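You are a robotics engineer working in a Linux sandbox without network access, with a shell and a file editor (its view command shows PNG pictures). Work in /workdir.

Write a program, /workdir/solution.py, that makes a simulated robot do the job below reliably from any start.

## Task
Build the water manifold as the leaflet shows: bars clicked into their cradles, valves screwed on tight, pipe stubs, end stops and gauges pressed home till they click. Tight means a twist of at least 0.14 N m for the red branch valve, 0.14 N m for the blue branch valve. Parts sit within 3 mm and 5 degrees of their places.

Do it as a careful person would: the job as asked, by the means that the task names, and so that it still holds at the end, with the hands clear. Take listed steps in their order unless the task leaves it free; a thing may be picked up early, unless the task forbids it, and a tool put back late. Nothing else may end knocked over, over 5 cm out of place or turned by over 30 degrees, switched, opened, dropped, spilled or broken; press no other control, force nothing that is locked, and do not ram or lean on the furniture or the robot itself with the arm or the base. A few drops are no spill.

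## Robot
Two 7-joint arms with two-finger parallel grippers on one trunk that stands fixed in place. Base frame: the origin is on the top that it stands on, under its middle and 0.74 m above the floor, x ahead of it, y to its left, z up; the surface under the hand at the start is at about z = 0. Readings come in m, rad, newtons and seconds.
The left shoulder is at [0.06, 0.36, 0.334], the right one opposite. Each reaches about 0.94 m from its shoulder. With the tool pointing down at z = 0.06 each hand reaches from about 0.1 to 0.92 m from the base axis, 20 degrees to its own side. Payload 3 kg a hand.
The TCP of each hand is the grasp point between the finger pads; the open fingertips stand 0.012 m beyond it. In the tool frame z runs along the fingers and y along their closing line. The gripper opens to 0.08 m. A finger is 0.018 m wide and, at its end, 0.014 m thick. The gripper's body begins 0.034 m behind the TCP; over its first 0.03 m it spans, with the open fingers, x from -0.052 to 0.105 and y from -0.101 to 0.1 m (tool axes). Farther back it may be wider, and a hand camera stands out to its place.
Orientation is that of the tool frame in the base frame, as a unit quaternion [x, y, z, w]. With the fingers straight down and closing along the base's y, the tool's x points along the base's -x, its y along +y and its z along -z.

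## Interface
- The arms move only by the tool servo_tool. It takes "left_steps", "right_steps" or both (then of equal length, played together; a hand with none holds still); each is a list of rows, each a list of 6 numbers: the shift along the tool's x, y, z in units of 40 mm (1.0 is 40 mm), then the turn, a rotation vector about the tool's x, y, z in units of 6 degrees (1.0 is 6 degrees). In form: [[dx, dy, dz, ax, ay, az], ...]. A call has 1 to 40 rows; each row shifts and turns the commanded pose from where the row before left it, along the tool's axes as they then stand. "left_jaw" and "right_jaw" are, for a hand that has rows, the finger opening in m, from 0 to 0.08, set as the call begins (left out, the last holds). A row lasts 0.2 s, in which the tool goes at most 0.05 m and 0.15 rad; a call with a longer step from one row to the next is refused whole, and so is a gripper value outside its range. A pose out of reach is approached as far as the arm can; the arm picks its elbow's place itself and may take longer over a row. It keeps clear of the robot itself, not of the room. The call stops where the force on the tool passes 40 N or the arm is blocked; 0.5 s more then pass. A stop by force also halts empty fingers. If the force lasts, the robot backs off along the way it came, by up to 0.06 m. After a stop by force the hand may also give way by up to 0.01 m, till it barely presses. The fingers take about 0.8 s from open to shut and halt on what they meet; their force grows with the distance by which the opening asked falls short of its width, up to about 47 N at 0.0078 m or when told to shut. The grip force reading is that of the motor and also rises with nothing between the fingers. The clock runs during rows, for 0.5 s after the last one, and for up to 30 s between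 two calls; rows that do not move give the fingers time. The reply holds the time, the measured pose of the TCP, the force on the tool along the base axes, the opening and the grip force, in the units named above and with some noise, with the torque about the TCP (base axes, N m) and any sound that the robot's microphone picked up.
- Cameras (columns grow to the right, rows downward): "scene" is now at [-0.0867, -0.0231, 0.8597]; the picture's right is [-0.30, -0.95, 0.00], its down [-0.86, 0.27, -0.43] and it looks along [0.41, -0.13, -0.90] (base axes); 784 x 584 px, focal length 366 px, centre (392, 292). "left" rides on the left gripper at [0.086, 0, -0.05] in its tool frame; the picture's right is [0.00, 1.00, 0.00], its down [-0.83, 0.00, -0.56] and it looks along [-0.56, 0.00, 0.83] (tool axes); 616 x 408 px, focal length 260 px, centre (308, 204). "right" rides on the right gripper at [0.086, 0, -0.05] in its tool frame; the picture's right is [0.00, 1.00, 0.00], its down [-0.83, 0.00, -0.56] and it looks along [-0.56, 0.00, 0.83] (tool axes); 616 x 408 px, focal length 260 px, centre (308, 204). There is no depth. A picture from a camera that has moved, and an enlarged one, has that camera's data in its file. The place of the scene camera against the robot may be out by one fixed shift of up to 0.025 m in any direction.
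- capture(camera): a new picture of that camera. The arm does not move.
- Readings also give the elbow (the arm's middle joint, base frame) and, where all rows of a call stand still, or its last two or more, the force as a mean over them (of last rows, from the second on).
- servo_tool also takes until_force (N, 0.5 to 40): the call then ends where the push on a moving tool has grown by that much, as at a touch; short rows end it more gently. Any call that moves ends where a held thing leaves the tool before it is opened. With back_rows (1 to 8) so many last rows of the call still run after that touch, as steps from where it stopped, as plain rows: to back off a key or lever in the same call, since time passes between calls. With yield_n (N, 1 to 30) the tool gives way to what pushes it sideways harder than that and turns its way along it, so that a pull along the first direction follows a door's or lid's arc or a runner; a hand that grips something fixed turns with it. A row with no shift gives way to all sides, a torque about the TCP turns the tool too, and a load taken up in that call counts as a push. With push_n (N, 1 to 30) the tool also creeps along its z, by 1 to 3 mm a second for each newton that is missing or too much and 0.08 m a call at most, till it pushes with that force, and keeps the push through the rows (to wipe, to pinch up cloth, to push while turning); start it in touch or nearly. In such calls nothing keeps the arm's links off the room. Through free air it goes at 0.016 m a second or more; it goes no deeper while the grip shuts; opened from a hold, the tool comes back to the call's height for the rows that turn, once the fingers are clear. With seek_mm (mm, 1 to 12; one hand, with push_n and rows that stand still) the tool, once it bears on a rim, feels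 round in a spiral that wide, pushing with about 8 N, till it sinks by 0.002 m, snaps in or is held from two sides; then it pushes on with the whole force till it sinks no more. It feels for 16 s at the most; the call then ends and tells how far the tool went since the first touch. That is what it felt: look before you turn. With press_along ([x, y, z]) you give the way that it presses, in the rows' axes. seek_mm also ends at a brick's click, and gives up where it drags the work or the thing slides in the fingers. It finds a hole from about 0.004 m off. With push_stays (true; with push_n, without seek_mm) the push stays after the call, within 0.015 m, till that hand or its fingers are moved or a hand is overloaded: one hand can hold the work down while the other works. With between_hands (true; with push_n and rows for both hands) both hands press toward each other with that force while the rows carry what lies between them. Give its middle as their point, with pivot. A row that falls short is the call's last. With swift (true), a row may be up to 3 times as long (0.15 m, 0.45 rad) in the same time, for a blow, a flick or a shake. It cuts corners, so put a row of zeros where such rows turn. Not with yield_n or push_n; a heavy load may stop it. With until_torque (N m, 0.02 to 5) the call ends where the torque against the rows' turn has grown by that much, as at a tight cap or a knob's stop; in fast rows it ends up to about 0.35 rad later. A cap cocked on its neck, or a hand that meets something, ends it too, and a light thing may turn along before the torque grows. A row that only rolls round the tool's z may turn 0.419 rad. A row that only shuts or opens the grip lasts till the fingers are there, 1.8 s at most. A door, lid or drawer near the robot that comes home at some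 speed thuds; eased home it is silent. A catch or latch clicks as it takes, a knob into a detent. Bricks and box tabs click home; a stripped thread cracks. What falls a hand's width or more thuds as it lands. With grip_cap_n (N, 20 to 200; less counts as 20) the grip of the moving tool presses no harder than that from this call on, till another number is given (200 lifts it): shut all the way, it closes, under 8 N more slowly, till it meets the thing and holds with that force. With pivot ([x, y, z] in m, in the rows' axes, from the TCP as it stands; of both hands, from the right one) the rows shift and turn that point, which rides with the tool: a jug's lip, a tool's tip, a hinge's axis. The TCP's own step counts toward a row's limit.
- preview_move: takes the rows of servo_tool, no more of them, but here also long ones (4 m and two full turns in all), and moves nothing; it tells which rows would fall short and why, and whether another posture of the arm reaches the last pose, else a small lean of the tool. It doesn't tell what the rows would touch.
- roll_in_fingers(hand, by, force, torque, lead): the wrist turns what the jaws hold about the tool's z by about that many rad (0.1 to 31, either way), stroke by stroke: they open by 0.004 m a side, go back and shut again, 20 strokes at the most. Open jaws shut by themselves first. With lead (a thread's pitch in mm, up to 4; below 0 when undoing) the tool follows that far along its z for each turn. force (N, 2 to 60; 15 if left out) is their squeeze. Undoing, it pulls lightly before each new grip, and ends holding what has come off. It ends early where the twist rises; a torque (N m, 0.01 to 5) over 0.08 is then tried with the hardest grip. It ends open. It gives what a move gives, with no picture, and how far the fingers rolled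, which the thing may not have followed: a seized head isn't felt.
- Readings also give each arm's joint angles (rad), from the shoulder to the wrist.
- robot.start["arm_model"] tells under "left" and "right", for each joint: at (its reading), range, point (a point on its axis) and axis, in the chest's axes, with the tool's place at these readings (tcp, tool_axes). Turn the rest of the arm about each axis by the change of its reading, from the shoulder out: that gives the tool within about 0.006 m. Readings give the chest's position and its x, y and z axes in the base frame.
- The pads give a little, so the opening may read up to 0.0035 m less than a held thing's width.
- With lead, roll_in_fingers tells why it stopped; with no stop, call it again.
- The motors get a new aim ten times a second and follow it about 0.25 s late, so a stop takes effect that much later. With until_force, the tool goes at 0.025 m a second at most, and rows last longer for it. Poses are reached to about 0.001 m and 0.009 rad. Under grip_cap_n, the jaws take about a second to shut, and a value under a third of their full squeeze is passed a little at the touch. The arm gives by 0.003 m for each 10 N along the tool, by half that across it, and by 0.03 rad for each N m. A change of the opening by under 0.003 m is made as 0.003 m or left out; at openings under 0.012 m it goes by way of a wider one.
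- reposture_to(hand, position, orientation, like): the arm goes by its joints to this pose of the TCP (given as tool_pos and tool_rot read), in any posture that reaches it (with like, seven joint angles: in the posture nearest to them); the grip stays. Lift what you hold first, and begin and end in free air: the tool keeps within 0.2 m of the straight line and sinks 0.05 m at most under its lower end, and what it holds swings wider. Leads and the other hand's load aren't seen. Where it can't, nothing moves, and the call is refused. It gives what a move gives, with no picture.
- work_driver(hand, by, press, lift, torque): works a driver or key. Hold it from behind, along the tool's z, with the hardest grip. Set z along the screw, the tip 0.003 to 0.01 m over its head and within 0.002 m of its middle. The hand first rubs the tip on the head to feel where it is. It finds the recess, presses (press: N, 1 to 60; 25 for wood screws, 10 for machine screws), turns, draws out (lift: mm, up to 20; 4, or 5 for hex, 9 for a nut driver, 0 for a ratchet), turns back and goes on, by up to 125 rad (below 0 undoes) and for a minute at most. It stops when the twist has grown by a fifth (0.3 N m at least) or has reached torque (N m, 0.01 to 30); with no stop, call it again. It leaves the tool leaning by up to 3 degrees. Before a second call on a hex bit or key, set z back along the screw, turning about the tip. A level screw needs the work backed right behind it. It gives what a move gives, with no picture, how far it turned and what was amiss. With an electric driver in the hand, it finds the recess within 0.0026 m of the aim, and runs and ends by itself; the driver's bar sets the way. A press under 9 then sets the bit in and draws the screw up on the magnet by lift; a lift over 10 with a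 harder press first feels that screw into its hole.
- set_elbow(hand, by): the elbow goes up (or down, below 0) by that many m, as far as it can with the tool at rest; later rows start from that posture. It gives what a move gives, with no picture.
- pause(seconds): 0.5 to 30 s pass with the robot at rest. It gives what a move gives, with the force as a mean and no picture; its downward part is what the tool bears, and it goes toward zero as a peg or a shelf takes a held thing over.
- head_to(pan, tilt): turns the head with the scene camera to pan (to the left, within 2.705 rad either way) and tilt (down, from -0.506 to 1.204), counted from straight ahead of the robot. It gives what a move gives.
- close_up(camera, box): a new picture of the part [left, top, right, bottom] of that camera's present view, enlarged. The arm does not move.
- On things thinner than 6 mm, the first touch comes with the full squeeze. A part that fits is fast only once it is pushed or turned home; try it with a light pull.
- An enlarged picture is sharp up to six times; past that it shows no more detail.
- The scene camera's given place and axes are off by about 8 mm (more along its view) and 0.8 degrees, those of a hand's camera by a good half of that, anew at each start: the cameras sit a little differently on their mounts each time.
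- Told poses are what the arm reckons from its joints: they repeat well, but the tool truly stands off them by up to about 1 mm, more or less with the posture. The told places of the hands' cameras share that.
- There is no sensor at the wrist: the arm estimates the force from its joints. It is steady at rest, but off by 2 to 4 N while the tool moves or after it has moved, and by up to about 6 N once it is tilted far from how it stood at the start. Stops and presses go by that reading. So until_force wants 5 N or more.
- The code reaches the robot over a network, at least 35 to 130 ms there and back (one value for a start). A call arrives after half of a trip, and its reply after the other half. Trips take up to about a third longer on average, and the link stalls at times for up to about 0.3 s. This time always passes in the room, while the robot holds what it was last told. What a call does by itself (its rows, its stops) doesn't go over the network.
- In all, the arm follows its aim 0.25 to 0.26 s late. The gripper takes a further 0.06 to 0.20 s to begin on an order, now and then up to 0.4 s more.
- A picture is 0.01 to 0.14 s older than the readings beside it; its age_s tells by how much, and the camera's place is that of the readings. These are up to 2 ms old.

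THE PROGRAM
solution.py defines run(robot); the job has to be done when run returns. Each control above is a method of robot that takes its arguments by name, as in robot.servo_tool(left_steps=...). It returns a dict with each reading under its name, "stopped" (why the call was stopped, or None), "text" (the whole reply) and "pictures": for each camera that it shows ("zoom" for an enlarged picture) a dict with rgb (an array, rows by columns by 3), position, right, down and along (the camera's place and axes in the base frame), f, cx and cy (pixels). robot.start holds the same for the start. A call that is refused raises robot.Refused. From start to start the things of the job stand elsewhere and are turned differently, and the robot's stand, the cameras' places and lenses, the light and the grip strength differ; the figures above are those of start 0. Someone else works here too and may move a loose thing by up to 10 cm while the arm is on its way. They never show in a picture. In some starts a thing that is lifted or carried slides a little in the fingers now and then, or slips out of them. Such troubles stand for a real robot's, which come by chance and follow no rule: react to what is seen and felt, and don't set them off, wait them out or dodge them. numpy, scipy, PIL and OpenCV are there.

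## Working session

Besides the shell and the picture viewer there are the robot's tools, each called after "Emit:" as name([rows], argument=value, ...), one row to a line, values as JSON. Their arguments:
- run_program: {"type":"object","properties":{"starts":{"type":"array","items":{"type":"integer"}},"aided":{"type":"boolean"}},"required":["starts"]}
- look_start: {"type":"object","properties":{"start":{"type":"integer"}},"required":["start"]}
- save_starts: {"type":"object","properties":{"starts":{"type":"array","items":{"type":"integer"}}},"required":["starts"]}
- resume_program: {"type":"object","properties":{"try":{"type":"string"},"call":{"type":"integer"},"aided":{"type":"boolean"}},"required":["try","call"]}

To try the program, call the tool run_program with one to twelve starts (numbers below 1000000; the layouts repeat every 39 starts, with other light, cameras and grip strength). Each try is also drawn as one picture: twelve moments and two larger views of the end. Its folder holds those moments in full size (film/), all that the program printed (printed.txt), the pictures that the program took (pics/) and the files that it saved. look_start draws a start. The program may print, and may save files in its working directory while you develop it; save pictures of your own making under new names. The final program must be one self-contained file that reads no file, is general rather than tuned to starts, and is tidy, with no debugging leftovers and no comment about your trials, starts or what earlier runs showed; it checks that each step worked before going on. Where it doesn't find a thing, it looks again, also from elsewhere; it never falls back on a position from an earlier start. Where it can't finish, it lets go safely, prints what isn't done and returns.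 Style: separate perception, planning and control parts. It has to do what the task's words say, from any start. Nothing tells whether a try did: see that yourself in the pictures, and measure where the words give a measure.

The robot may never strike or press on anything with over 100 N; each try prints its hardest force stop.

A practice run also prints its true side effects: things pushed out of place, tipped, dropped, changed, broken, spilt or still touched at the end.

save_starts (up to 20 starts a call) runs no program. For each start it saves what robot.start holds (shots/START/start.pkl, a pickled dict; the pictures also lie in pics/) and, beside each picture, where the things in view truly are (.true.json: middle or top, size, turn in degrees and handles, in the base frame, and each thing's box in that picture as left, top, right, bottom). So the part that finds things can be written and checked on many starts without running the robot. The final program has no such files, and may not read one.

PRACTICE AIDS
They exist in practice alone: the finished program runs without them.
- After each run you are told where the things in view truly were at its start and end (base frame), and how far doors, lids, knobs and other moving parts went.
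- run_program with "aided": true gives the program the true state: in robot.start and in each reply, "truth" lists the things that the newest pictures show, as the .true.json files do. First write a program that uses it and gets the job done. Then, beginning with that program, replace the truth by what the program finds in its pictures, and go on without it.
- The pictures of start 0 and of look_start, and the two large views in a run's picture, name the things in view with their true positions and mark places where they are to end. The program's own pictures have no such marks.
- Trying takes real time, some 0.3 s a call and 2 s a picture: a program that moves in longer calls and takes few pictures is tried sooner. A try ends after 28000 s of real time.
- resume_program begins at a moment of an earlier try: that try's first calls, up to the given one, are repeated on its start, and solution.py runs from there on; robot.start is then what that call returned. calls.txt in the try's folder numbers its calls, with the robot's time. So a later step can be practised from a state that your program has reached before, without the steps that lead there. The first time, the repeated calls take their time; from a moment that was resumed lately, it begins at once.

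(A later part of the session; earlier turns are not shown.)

```bash
cd /workdir && ls && wc -l src/*.py
```

```text
dev
pics
runs
shots
solution.py
src
start0
v
   124 src/00_head.py
    82 src/10_solids.py
   157 src/12_parts.py
   126 src/20_view.py
   180 src/24_fit.py
   237 src/26_find.py
    87 src/30_scene.py
   142 src/40_kin.py
   178 src/42_room.py
    66 src/44_station.py
   114 src/46_grasp.py
   288 src/48_plan.py
   145 src/60_body.py
   140 src/62_pilot.py
   321 src/70_skills.py
   120 src/80_job.py
  2507 total
```

```bash
cd /workdir && cat src/60_body.py src/62_pilot.py
```

```text
# ======================================================================================
# Control: the robot's calls
# ======================================================================================

class Setback(Exception):
    """A step did not work out, and the job may go on another way."""


class OutOfReach(Setback):
    """The arm can't do what was planned; nothing has been touched."""


class Body:
    """Moves the arms and keeps their newest readings."""

    def __init__(self, robot):
        self.robot, self.reading, self.reply = robot, dict(robot.start), {}
        self.clicks = 0  # how many things have been heard to click home, less those heard to pop out
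        self.arms = {hand: Arm(robot.start, hand) for hand in HANDS}

    def call(self, name, **arguments):
        self.reply = getattr(self.robot, name)(**arguments)
        self.reading.update(self.reply)
        heard = str(self.reply.get("heard", ""))
        self.clicks += heard.count("snap") - heard.count("pop")
        return self.reply

    def tool(self, hand):
        return frame(Rotation.from_quat(self.reading[hand + "_tool_rot"]).as_matrix(), self.reading[hand + "_tool_pos"])

    def posture(self, hand):
        return np.array(self.reading[hand + "_joint angles"])

    def width(self, hand):
        return self.reading[hand + "_gripper_width"]

    def force(self, hand):
        return np.array(self.reply.get(hand + "_mean force", self.reading[hand + "_force"]))

    def moment(self, hand):
        return np.array(self.reading[hand + "_moment"])

    def balls(self, hand):
        return self.arms[hand].balls(self.posture(hand))

    def rest(self, seconds=0.5):
        self.call("pause", seconds=seconds)

    def rows(self, hand, poses, step, turn):
        """Servo rows through a list of poses."""
        rows, here = [], self.tool(hand)
        for goal in poses:
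            distance, angle = gap(here, goal)
            for pose in between(here, goal, int(max(distance / step, angle / turn)) + 1):
                move = inverse(here) @ pose
                rows.append([*move[:3, 3] / (40 * MM), *rotvec(move[:3, :3]) / (6 * DEG)])
                here = pose
        return np.array(rows).tolist()

    def reaches(self, hand, goal):
        """Whether the robot itself deems a straight way to a pose possible."""
        rows = self.rows(hand, [goal], 0.02, 0.3)
        return f"{hand} hand would fall short" not in self.robot.preview_move(**{hand + "_steps": rows})

    def servo(self, hand, rows, jaw=None, **options):
        if jaw is not None:
            options[hand + "_jaw"] = float(jaw)
        return self.call("servo_tool", **{hand + "_steps": rows}, **options)

    def glide(self, hand, *poses, step=0.02, turn=0.1, still=0, **options):
        """Moves the tool on straight lines; tells why it was stopped, if it was."""
        rows = self.rows(hand, poses, step, turn) + [[0.0] * 6] * still
        for first in range(0, len(rows), 40):
            stopped = self.servo(hand, rows[first:first + 40], **options)["stopped"]
            if stopped:
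                return stopped
        return None

    def stay(self, hand, rows=1, **options):
        return self.servo(hand, [[0.0] * 6] * rows, **options)

    def settle(self, hand, goal):
        """Takes out what the tool still stands off a pose."""
        for _ in range(3):
            distance, angle = gap(self.tool(hand), goal)
            if (distance < 0.3 * MM and angle < 0.003) or self.glide(hand, goal, step=0.005, still=2):
                break

    def nudge(self, hand, offset):
        """Shifts the commanded pose by an offset in the base frame, and waits for the force to settle."""
        return self.glide(hand, shift(*offset) @ self.tool(hand), step=3 * MM, still=3)

    def roll(self, hand, angle, offset=None):
        """Rolls the tool about its z: swiftly, or slowly with a small shift (base frame) on the way."""
        n = int(abs(angle) / (0.4 if offset is None else 0.12)) + 1
        along = np.zeros(3) if offset is None else offset @ self.tool(hand)[:3, :3]
        return self.servo(hand, [[*along / (n * 40 * MM), 0.0, 0.0, angle / (n * 6 * DEG)]] * n)["stopped"]

    def set_jaws(self, hand, opening):
        if abs(self.width(hand) - opening) > 3 * MM:
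            self.stay(hand, jaw=opening)

    def swing(self, hand, posture, tool=None, splits=2):
        """Goes by the joints to a posture; where the robot finds no way, by halves, and at last on a straight line."""
        arm = self.arms[hand]
        goal = arm.tool_pose(posture) if tool is None else tool
        try:
            reply = self.call("reposture_to", hand=hand, position=goal[:3, 3].tolist(), like=posture.tolist(),
                              orientation=Rotation.from_matrix(goal[:3, :3]).as_quat().tolist())
        except self.robot.Refused as refusal:
            if splits:
                self.swing(hand, (self.posture(hand) + posture) / 2, None, splits - 1)
                self.swing(hand, posture, tool, splits - 1)
            elif self.glide(hand, goal, still=1) or gap(self.tool(hand), goal)[0] > 5 * MM:
                raise OutOfReach(f"the {hand} arm can't get there") from refusal
        else:
            if reply["stopped"]:
                raise Setback(f"the {hand} arm was stopped: {reply['stopped']}")

    def travel(self, hand, route, tool=None):
        """Follows a route of postures in legs that are nearly straight for the tool."""
        arm, legs = self.arms[hand], []
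        for a, b in zip(route, route[1:]):
            for n in range(1, 9):
                ends = a + np.linspace(0, 1, 2 * n + 1)[:, None] * (b - a)
                places = arm.tool_pose(ends)[:, :3, 3]
                bulge = np.linalg.norm(places[1::2] - (places[:-1:2] + places[2::2]) / 2, axis=1)
                if bulge.max() < 0.04 and np.abs(b - a)[:6].max() / n < 1.3:
                    break
            legs += list(ends[2::2])
        for k, posture in enumerate(legs):
            self.swing(hand, posture, tool if k == len(legs) - 1 else None)

    def picture(self, hand, box=None):
        if box is None:
            return self.robot.capture(camera=hand)["pictures"][hand]
        return self.robot.close_up(camera=hand, box=[float(v) for v in box])["pictures"]["zoom"]

    def fine_picture(self, hand):
        """The whole view at twice its size, put together from four enlarged quarters."""
        h, w = np.array(self.robot.start["pictures"][hand]["rgb"].shape[:2]) / 2
        quarters = [[self.picture(hand, (x, y, x + w, y + h)) for x in (0, w)] for y in (0, h)]
        return {**quarters[0][0], "rgb": np.vstack([np.hstack([q["rgb"] for q in row]) for row in quarters])}


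# ======================================================================================
# Control: getting about and looking round
# ======================================================================================

class Pilot:
    """Takes the hands to places along free ways, one at a time, and looks from there."""

    def __init__(self, body):
        self.body = body
        self.scene = Scene([arm.foot for arm in body.arms.values()])
        self.cameras = {h: Camera(body.reading["pictures"][h], body.tool(h)) for h in HANDS}

    def room(self, hand, other_postures=None):
        arms = self.body.arms
        postures = self.body.posture(other(hand))[None] if other_postures is None else other_postures
        return Room(arms[hand], self.scene.things + self.scene.unseen, arms[other(hand)].balls(postures), self.scene.bench)

    def move(self, hand, posture, tool=None, load=None):
        load = load or Load(self.body.width(hand))
        route = Router(self.room(hand), load, self.body.posture(hand), posture).route()
        if route is None:
            raise OutOfReach(f"the {hand} arm has no free way")
        self.body.travel(hand, route, tool)

    def park(self, hand, posture=PARKS[0]):
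        if np.abs(self.body.posture(hand) - posture).max() > 0.2:
            self.move(hand, posture)

    def make_room(self, station, load):
        """Parks the other arm in the nearest posture that leaves room at a station."""
        def room_left(park):
            free = self.room(station.hand, park[None]).link_clearance(np.array([station.low, station.posture]), load)
            return min(free.min(), 10 * MM)
        idle = other(station.hand)
        self.park(idle, max(sorted(PARKS, key=lambda park: np.abs(park - self.body.posture(idle)).max()), key=room_left))

    def go(self, station, load=None):
        load = load or Load(self.body.width(station.hand))
        self.make_room(station, load)
        self.move(station.hand, station.posture, station.hover, load)
        if station.lift and not self.body.reaches(station.hand, station.tool):
            raise OutOfReach(f"the {station.hand} hand can't get down there")

    def shot(self, hand, picture):
        own = self.body.balls(hand)[:len(ARM_BALLS)]
        return Shot(picture, self.body.width(hand), np.concatenate([own, self.body.balls(other(hand))]))

    def reach(self, hand, tools):
        """Takes a hand to the handiest of some tool poses, if it can get to one."""
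        load = Load(self.body.width(hand))
        station = cheapest(stations(self.room(hand, PARKS), tools, load, 0.0, self.body.posture(hand)))
        if station is None:
            return False
        try:
            self.go(station)
        except Setback:
            return False
        self.body.rest()
        return True

    def shoot_over(self, hand, places, height=0.45):
        """Pictures straight down from above those of the places that the hand gets to."""
        return [self.shot(hand, self.body.fine_picture(hand)) for x, y in places
                if self.reach(hand, self.cameras[hand].overhead((x, y, height), ALL_ROUND))]

    def seek_board(self):
        """Looks down on the middle of the bench till the board is seen."""
        for hand, x, y in (("left", 0.33, 0.0), ("left", 0.3, 0.2), ("right", 0.3, -0.2), ("right", 0.4, 0.0)):
            camera = self.cameras[hand]
            for shot in self.shoot_over(hand, [(x, y)], 0.5):
                camera.cast = colour_cast([shot.picture])
                board = find_board(camera.view(shot), self.scene.fixed)
                if board:
                    return board
        raise Setback("the board is nowhere to be seen")

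    def sweep(self, hand, offset=(0, 0)):
        """Pictures of one hand's half of the bench."""
        side, y = self.body.arms[hand].side, self.scene.board.middle[1]
        places = [(0.2, y + side * 0.12), (0.42, y + side * 0.12), (0.52, y + side * 0.42), (0.27, y + side * 0.45)]
        return self.shoot_over(hand, np.add(places + [(0.08, side * 0.62)] * int(side * y > -0.15), offset))

    def circle(self, hand):
        """Pictures of the board from all sides."""
        above = self.scene.board.middle + 0.15 * EZ
        return [self.shot(hand, self.body.picture(hand)) for yaw in ALL_ROUND[3::6]
                if self.reach(hand, frame(pointing_down(yaw + np.array([0, -20, 20]) * DEG), above))]

    def survey(self):
        """Finds the board, learns how the cameras sit, and finds all that is on the bench."""
        scene, wide = self.scene, []
        scene.set_board(self.seek_board())
        for hand, camera in self.cameras.items():
            far, near = self.sweep(hand), self.circle(hand)
            if far + near:
                camera.cast = colour_cast([shot.picture for shot in far + near])
                views = [camera.view(shot) for shot in far + near]
                camera.mount = calibrate(views, scene.board, [])
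                wide += views[:len(far)]
        leaflet = find_leaflet(wide, scene.board)
        scene.fixed += [leaflet] if leaflet else []
        scene.update(wide)
        scene.unseen = [] if leaflet else scene.unseen[1:]

    def look(self, hand, close=False):
        """What a hand's camera shows now; `close` adds an enlarged view of what is before the fingers."""
        self.body.rest()
        pictures = [self.body.picture(hand)]
        if close:
            h, w = pictures[0]["rgb"].shape[:2]
            pictures.append(self.body.picture(hand, (0.25 * w, 0.35 * h, 0.75 * w, 0.85 * h)))
        return [self.cameras[hand].view(self.shot(hand, picture)) for picture in pictures]

    def views_over(self, place):
        """Views down on a place from one side after the other, by whichever hand gets there."""
        hands = sorted(HANDS, key=lambda h: abs(np.linalg.norm(self.body.arms[h].foot - place) - 0.4))
        offsets = ((0, 0), (0.04, 0.11), (0.04, -0.11), (0.13, 0), (-0.1, 0), (0.2, 0))
        for hand, offset in itertools.product(hands, offsets):
            self.body.set_jaws(hand, 0.08)
            yield from map(self.cameras[hand].view, self.shoot_over(hand, [place[:2] + offset], 0.38))

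    def look_over(self, place):
        """Looks down on the things round a place, and from more sides if a part is missing."""
        source, views = self.views_over(place), []
        for count in (1, 2):
            views += itertools.islice(source, count)
            self.scene.update(views, place, 0.22)
            if not self.scene.missing():
                return
        self.scene.add_strays(views, place, 0.25)

    def look_everywhere(self, offset):
        """Looks the whole bench over for what is missing."""
        for hand in HANDS:
            self.body.set_jaws(hand, 0.08)
        views = [camera.view(shot) for hand, camera in self.cameras.items() for shot in self.sweep(hand, offset)]
        self.scene.update(views)
        self.scene.add_strays(views)
```

```bash
cd /workdir && cat src/70_skills.py src/80_job.py
```

```text
# ======================================================================================
# Control: handling the parts
# ======================================================================================

THREAD_TURNS, THREAD_PITCH = 3, 1.5 * MM
GIVE = np.array([0.12, 0.12, 0.3]) * MM  # how far the arm yields for each newton
TOUCH = 6  # N, a force that is surely more than the reading's error
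WEIGHTS = {"bar": 5.5, "valve": 2.0}  # N; the other parts weigh next to nothing


class Fitter:
    """Takes parts, sets them down, puts them on and presses them home."""

    def __init__(self, pilot, planner):
        self.pilot, self.planner = pilot, planner
        self.body, self.scene = pilot.body, pilot.scene
        self.move = self.hold = None  # the move whose part is in a hand, and how it sits there

    # --- Taking and leaving -----------------------------------------------------------

    def approach(self, move):
        """Goes over a part and looks; gives the tool pose to take it in, or None if things have changed."""
        hand, thing, planned = move.hand, move.thing, move.thing.pose
        self.body.set_jaws(hand, move.grasp.opening)
        self.pilot.go(move.pick)
        views = self.pilot.look(hand)
        self.scene.update(views, thing.middle, 0.1)
        if thing in self.scene.loose and not self.scene.confirm(thing, views):
            self.scene.loose.remove(thing)
        tool = thing.pose @ inverse(planned) @ move.grasp.tool
        distance, angle = gap(tool, move.grasp.tool)
        if thing in self.scene.loose and distance < 8 * MM and angle < 10 * DEG and np.isfinite(
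                crowding(self.pilot.room(hand), tool[None], Load(move.grasp.opening), PICK_LIFT, 1 * MM)[0]):
            return tool
        return None

    def lower(self, hand, tool, force=9):
        """Brings the tool gently to a pose; gives how far above it a touch stopped it."""
        stopped = self.body.glide(hand, tool, until_force=force)
        if stopped and self.body.tool(hand)[2, 3] - tool[2, 3] > 2 * MM:
            before = self.body.force(hand)[2]
            self.body.stay(hand, 2)
            if max(before, self.body.force(hand)[2]) < 3:
                stopped = self.body.glide(hand, tool, until_force=force)
        return max(self.body.tool(hand)[2, 3] - tool[2, 3], 0.0) if stopped else 0.0

    def lift(self, hand, height):
        return self.body.glide(hand, raised(self.body.tool(hand), height), step=0.012)

    def take(self, move, tool):
        body, hand = self.body, move.hand
        body.glide(hand, raised(tool, PICK_LIFT), still=1)
        if self.lower(hand, raised(tool, 1 * MM)) > 2 * MM:
            raise Setback(f"something is in the way to the {move.thing}")
        body.settle(hand, tool)
        body.stay(hand, jaw=0.0)
        if abs(body.width(hand) + 1 * MM - move.grasp.width) > 4.5 * MM:
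            body.stay(hand, jaw=move.grasp.opening)
            raise Setback(f"the fingers missed the {move.thing}")
        self.scene.loose.remove(move.thing)
        self.move, self.hold = move, move.grasp.hold
        if move.way != "slide":
            self.lift(hand, PICK_LIFT)
        self.check_grip()
        if move.way != "slide" and move.thing.kind == "bar":
            self.study_hold()

    def check_grip(self):
        if self.body.width(self.move.hand) < self.move.grasp.width - 9 * MM:
            raise Setback(f"the {self.move.thing} slipped out of the fingers")

    def held(self):
        return Thing(self.move.thing.kind, self.move.thing.colour, self.body.tool(self.move.hand) @ self.hold)

    def bring(self, station):
        self.pilot.go(station, Load(self.body.width(station.hand), self.move.thing, self.hold))
        self.check_grip()

    def study_hold(self):
        """Sees how the part sits in the fingers; gives the views."""
        hand = self.move.hand
        views = self.pilot.look(hand, close=True)
        self.check_grip()
        part = self.held()
        if fit_in_hand(part, self.body.tool(hand), self.body.width(hand), views, self.scene.things) > 0.2:
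            self.hold = inverse(self.body.tool(hand)) @ part.pose
        return views

    def release(self, lift):
        """Opens the fingers and raises the hand; gives the pose that the part was left in."""
        move, pose = self.move, self.held().pose
        self.body.stay(move.hand, jaw=move.grasp.opening)
        self.move = None
        self.lift(move.hand, lift)
        return pose

    def set_down(self, station, target):
        """Leaves the held part in a pose on the bench."""
        move, hand = self.move, self.move.hand
        self.bring(station)
        self.scene.update(self.study_hold(), target[:3, 3], 0.1, [self.held()])
        floor = carry(target, move.thing.shape.corners)[:, 2].min()
        for tool in [*between(station.tool, target @ inverse(self.hold), 3)[::-1], station.tool]:
            tool = raised(tool, floor - 0.5 * MM - carry(tool @ self.hold, move.thing.shape.corners)[:, 2].min())
            fall = 1 * MM - carry(tool, Load(move.grasp.opening).shape.corners)[:, 2].min()
            if fall <= 0:
                break
        tool = raised(tool, max(fall, 0))
        self.body.glide(hand, raised(tool, station.lift), still=1)
        zero = self.body.force(hand)
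        if self.lower(hand, tool) > 10 * MM and not (move.thing.racked and self.seek(hand, tool) < 10 * MM):
            raise Setback(f"something is where the {move.thing} was to go")
        self.bear(hand, zero, 1)
        self.leave(station.lift)

    def leave(self, lift):
        """Lets go of a part on the bench, and looks how it came to rest."""
        thing, hand = self.move.thing, self.move.hand
        thing.pose = self.release(lift)
        thing.pose = at_rest(thing.kind, thing.pose, BOARD_TOP * self.scene.on_board(thing))
        self.scene.loose.append(thing)
        if not self.scene.confirm(thing, self.pilot.look(hand)):
            self.scene.loose.remove(thing)
            self.pilot.look_over(thing.middle)

    def slide(self, move):
        stopped = self.body.glide(move.hand, raised(move.target @ inverse(self.hold), 0.5 * MM), step=0.008, turn=0.05,
                                  until_force=20)
        self.leave(move.drop.lift)
        if stopped:
            raise Setback(f"the {move.thing} would not slide")

    # --- Putting on -------------------------------------------------------------------

    def aim(self, place):
        """Looks at the held part and at what it goes on; gives the tool pose that has the part home."""
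        views, nominal = self.study_hold(), place.base.part if place.base else self.scene.board
        base = Thing(nominal.kind, nominal.colour, nominal.pose)
        turn = 0.0 if base.kind in ROUND else 0.1 if base.kind == "valve" else 0.004
        others = without(self.scene.things, nominal) + [self.held()]
        if fit(base, views, others, frame(p=base.middle), (1.5 * MM, 1.5 * MM, 0, 0, 0, turn)) < 0.15:
            base.pose = nominal.pose
            score, _, shown = agreement(base, views, others)
            if place.base and score < -0.3 and shown > 0.2:
                raise Setback(f"the {nominal} is not where it was put")
        moved = base.pose @ inverse(nominal.pose) if base.kind != "valve" else frame(p=base.pose[:3, 3] - nominal.pose[:3, 3])
        return moved @ self.move.target @ inverse(self.hold)

    def seek(self, hand, home):
        """Feels round for the hole; gives how far above home the tool then is."""
        tool = self.body.tool(hand)
        self.body.stay(hand, 3, push_n=10, seek_mm=5, press_along=(-tool[2, :3]).tolist())
        return self.body.tool(hand)[2, 3] - home[2, 3]

    def feel_down(self, hand, zero, lowest):
        """Lowers the tool in short steps, giving way sideways, till it bears on something; gives its height."""
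        body = self.body
        for _ in range(int((body.tool(hand)[2, 3] - lowest) / (3 * MM)) + 1):
            excess = body.force(hand) - zero
            sideways = GIVE[:2] * excess[:2] * (np.linalg.norm(excess[:2]) > 4)
            if excess[2] > TOUCH or body.nudge(hand, (*sideways, -3 * MM)):
                break
        return body.tool(hand)[2, 3]

    def put_on(self, place):
        """Brings the held part into its place; gives the force reading of no touch, and how high the part still is."""
        body, hand, kind = self.body, self.move.hand, place.part.kind
        depth, rests = DEPTHS[kind], THREAD_TURNS * THREAD_PITCH if kind == "valve" else 1 * MM
        sunk = depth - 3 * MM if kind == "bar" else (depth + rests) / 2
        self.bring(self.move.drop)
        for _ in range(3):
            for height in (18 * MM, 5 * MM):
                home = self.aim(place)
                if gap(home, self.move.drop.tool)[1] > 20 * DEG:
                    raise Setback(f"the {place.part} has turned in the fingers")
                body.glide(hand, raised(home, depth + height), step=0.008, still=2, until_force=12)
            body.settle(hand, raised(home, depth + 5 * MM))
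            body.nudge(hand, -2 * MM * EZ)
            zero = body.force(hand)
            above = self.feel_down(hand, zero, home[2, 3] + rests - 5 * MM) - home[2, 3]
            if above > sunk:
                above = self.seek(hand, home)
            self.check_grip()
            if above < sunk:
                return zero, above
            self.lift(hand, depth + 0.015 - above)
        raise Setback(f"the {place.part} does not go in")

    def bear(self, hand, zero, wanted, clicks=np.inf):
        """Makes the hand press down with a force, giving way sideways, unless so many clicks are in before."""
        for _ in range(5):
            excess = self.body.force(hand) - zero - wanted * EZ
            settled = abs(excess[2]) < 2 and np.linalg.norm(excess[:2]) < 4
            if settled or self.body.clicks >= clicks or self.body.nudge(hand, GIVE * excess):
                break

    def press(self, hand, zero, clicks, most=34):
        """Presses down harder and harder till so many clicks are in, and tells whether they are."""
        for wanted in np.linspace(12, most - zero[2], 6):
            self.bear(hand, zero, wanted, clicks)
        return self.body.clicks >= clicks

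    def shuffle(self, hand, zero, along):
        """Slides the held bar lengthwise till it meets an end wall, so that its other end drops off the opposite one."""
        self.bear(hand, zero, 4)
        for way in [1] * 5 + [-1] * 10:
            if self.body.nudge(hand, way * 1 * MM * along) or way * (zero - self.body.force(hand)) @ along > 10:
                self.body.nudge(hand, -way * 1.5 * MM * along)
                break

    def mount(self, place):
        """Puts the held part on; one that clicks is then done."""
        hand, lift, kind = self.move.hand, self.move.drop.lift, place.part.kind
        clicks = self.body.clicks + (kind != "valve")
        zero, above = self.put_on(place)
        if kind == "bar" and (above > 3 * MM or not self.press(hand, zero, clicks)):
            self.shuffle(hand, zero, place.part.pose[:3, 0])
        place.done = self.press(hand, zero, clicks) and kind != "valve"
        self.bear(hand, zero, WEIGHTS.get(kind, 0) + 4)
        self.scene.mounted.append(place.part)
        self.release(lift)

    def press_home(self, part):
        """Presses on a mounted part with the shut fingers, and tells whether something clicked."""
        body, top = self.body, carry(part.pose, part.shape.corners[:, 2].max() * EZ) + 12 * MM * EZ
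        station = cheapest(itertools.chain(*self.planner.over(top + 8 * MM * EZ, self.scene.things, 0.0).values()))
        if station is None:
            raise OutOfReach(f"no hand gets over the {part}")
        hand, clicks = station.hand, body.clicks + 1
        self.go(station, 0.0)
        self.lower(hand, raised(station.tool, 4 * MM))
        body.nudge(hand, -2 * MM * EZ)
        zero = body.force(hand)
        if self.feel_down(hand, zero, top[2] - 6 * MM) > top[2] - 5 * MM and not self.press(hand, zero, clicks, 37):
            body.nudge(hand, -3 * MM * EZ)
        self.lift(hand, 0.06)
        return body.clicks >= clicks

    def go(self, station, opening):
        """Takes an empty hand to a station, which is shunned from then on if that fails."""
        self.planner.shunned.append(station)
        self.body.set_jaws(station.hand, opening)
        self.pilot.go(station)
        self.planner.shunned.pop()


class Screwer:
    """Screws valves down, stroke by stroke, by the flats of their necks.

    A tight valve forces the jaws apart as they turn on. That is felt, and it keeps the twist within bounds.
    """
    HEIGHT, OPENING = VALVE_TOP + 4 * MM, 36 * MM
    SQUEEZE, LEAN = 28, 1.5 * MM  # N in the grip; how far the hand is pushed down against the arm's give
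    FLATS, LEG = 60 * DEG, 20 * DEG

    def __init__(self, fitter):
        self.fitter, self.body, self.pilot, self.scene = fitter, fitter.body, fitter.pilot, fitter.scene

    def study(self, hand, valve, roll):
        """A valve on its stud as the hand above it sees it, before and after a roll, and how well it fits."""
        views, rated = self.pilot.look(hand, close=True)[1:], []
        self.body.roll(hand, roll)
        views += self.pilot.look(hand, close=True)[1:]
        others = without(self.scene.things, valve)
        for yaw in ALL_ROUND[::2]:
            seen = Thing(valve.kind, valve.colour, valve.pose @ shift(z=2 * MM) @ spin(EZ, yaw))
            rated.append((agreement(seen, views, others)[0], seen))
        seen = max(rated, key=lambda r: r[0])[1]
        fit(seen, views, others, seen.pose, (1 * MM, 1 * MM, 3 * MM, 0, 0, 0.3))
        return seen, agreement(seen, views, others)[0]

    def stroke(self, hand, legs):
        """Grips a valve and turns it, following it down and sideways; gives the legs made, and whether it's tight."""
        body, free, widths, tight = self.body, self.body.tool(hand)[:3, 3], [], False
        sinks = THREAD_PITCH * self.LEG / (2 * np.pi)
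        body.stay(hand, jaw=0.0, grip_cap_n=self.SQUEEZE)
        body.nudge(hand, -self.LEAN * EZ)
        while len(widths) < legs and not tight:
            widths.append(body.width(hand))
            pulled = (body.tool(hand)[:3, 3] - free) * (1, 1, 0)
            free = free + pulled
            if body.roll(hand, self.LEG, pulled - sinks * EZ):
                break
            tight = body.width(hand) > min(widths) + 0.5 * MM
        body.stay(hand, jaw=self.OPENING, grip_cap_n=200)
        body.nudge(hand, (self.LEAN + len(widths) * sinks) * EZ)
        return len(widths), tight

    def screw(self, place):
        """Turns a valve down its thread and tight."""
        body, valve = self.body, place.part
        found = self.fitter.planner.turning_station(carry(valve.pose, self.HEIGHT * EZ), self.OPENING)
        if found is None:
            raise OutOfReach(f"no hand has room to turn the {valve}")
        station, back, on = found
        hand, across = station.hand, min(on - back, np.pi)
        self.fitter.go(station, self.OPENING)
        body.roll(hand, back + across)
        seen, score = self.study(hand, valve, -across)
        if score < 0.4:
            raise Setback(f"the {valve} is not on its stud")
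        square = (heading(body.tool(hand)[:3, 0]) - heading(seen.pose[:3, 0])) % self.FLATS
        body.roll(hand, square)
        tool = frame(body.tool(hand)[:3, :3], (*seen.pose[:2, 3], station.tool[2, 3]))
        tool = turn_onto(tool[:3, 2], -EZ)[:3, :3] @ tool[:3, :3], tool[:3, 3]
        tool = frame(*tool)
        if self.fitter.lower(hand, tool) > 2 * MM:
            raise Setback(f"something is in the way to the {valve}")
        body.settle(hand, tool)
        roll, turned, tight = back + square, 0.0, False
        while turned < 2 * np.pi * (THREAD_TURNS + 1) and not tight:
            legs, tight = self.stroke(hand, int((on - roll) / self.LEG))
            roll, turned = roll + legs * self.LEG, turned + legs * self.LEG
            if not tight:
                returns = (roll - back) // self.FLATS * self.FLATS
                body.roll(hand, -returns)
                roll -= returns
        self.fitter.lift(hand, 0.05)
        place.done = tight


# ======================================================================================
# The job
# ======================================================================================

class Job:
    """Works through the leaflet, and deals with what goes wrong on the way."""

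    def __init__(self, robot):
        self.body = Body(robot)
        self.pilot = Pilot(self.body)
        self.scene = self.pilot.scene
        self.planner = Planner(self.body.arms, self.scene, self.body.posture)
        self.fitter = Fitter(self.pilot, self.planner)
        self.screwer = Screwer(self.fitter)
        self.places = []

    def carry_out(self, move, place=None):
        """Makes a move, unless the look before it shows that it has to be planned anew."""
        fitter = self.fitter
        try:
            tool = fitter.approach(move)
            if tool is None:
                if move.thing not in self.scene.loose and self.scene.missing():
                    self.pilot.look_over(move.thing.middle)
                return
            fitter.take(move, tool)
            if move.way == "mount":
                fitter.mount(place)
            elif move.way == "slide":
                fitter.slide(move)
            else:
                fitter.set_down(move.drop, move.target)
        except Setback as setback:
            self.planner.shunned.append(move.drop if fitter.move else move.pick)
            self.recover(move.hand, setback)

    def recover(self, hand, setback):
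        """Puts back what a hand still holds, gets it clear, and looks how things stand."""
        fitter, where = self.fitter, self.body.tool(hand)[:3, 3]
        if where[2] < 0.25:
            fitter.lift(hand, 0.04)
        if fitter.move and self.body.width(hand) > 5 * MM:
            where = fitter.move.thing.middle
            try:
                fitter.set_down(fitter.move.pick, fitter.move.thing.pose)
            except Setback:
                self.let_go()
        fitter.move = None
        self.pilot.look_over(where)

    def let_go(self):
        """Lowers a held part onto whatever is under it, and opens the fingers."""
        fitter = self.fitter
        if fitter.move:
            hand = fitter.move.hand
            tool = self.body.tool(hand)
            if self.body.width(hand) > 5 * MM:
                fitter.lower(hand, raised(tool, -fitter.held().points[:, 2].min()))
            fitter.release(0.08)

    def fetch(self, place):
        """Gets a part to its place."""
        offsets = iter([(0, 0), (0.06, 0.06), (-0.04, -0.06)])
        for _ in range(14):
            if place.part in self.scene.mounted:
                return
            move = self.planner.next_move(place)
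            if move:
                self.carry_out(move, place)
            elif (offset := next(offsets, None)) is not None:
                self.pilot.look_everywhere(offset)
            else:
                return

    def fasten(self, place):
        """Makes a mounted part fast."""
        for _ in range(3):
            if place.done or place.part not in self.scene.mounted:
                return
            try:
                if place.part.kind == "valve":
                    self.screwer.screw(place)
                else:
                    place.done = self.fitter.press_home(place.part)
            except Setback as setback:
                self.recover(min(HANDS, key=lambda h: self.body.tool(h)[2, 3]), setback)

    def work(self):
        self.pilot.survey()
        self.places = leaflet_steps(self.scene.board)
        for thing in list(self.planner.hemmed_in(self.places)):
            move = thing in self.scene.loose and self.planner.plan(thing, None, without(self.scene.things, thing), 1)
            if move:
                self.carry_out(move)
        for place in self.places:
            if place.base is None or place.base.done:
                self.fetch(place)
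                self.fasten(place)

    def finish(self):
        """Gets the hands clear, and tells what is left undone."""
        self.let_go()
        for hand in HANDS:
            try:
                self.pilot.park(hand)
            except Setback:
                self.fitter.lift(hand, 0.1)
        undone = [str(place.part) for place in self.places if not place.done]
        print("Not done: " + ", ".join(undone) if undone or not self.places else "The manifold is built.")


def run(robot):
    job = Job(robot)
    try:
        job.work()
    except (Setback, robot.Refused) as trouble:
        print(f"The work had to stop: {trouble}")
    job.finish()
```

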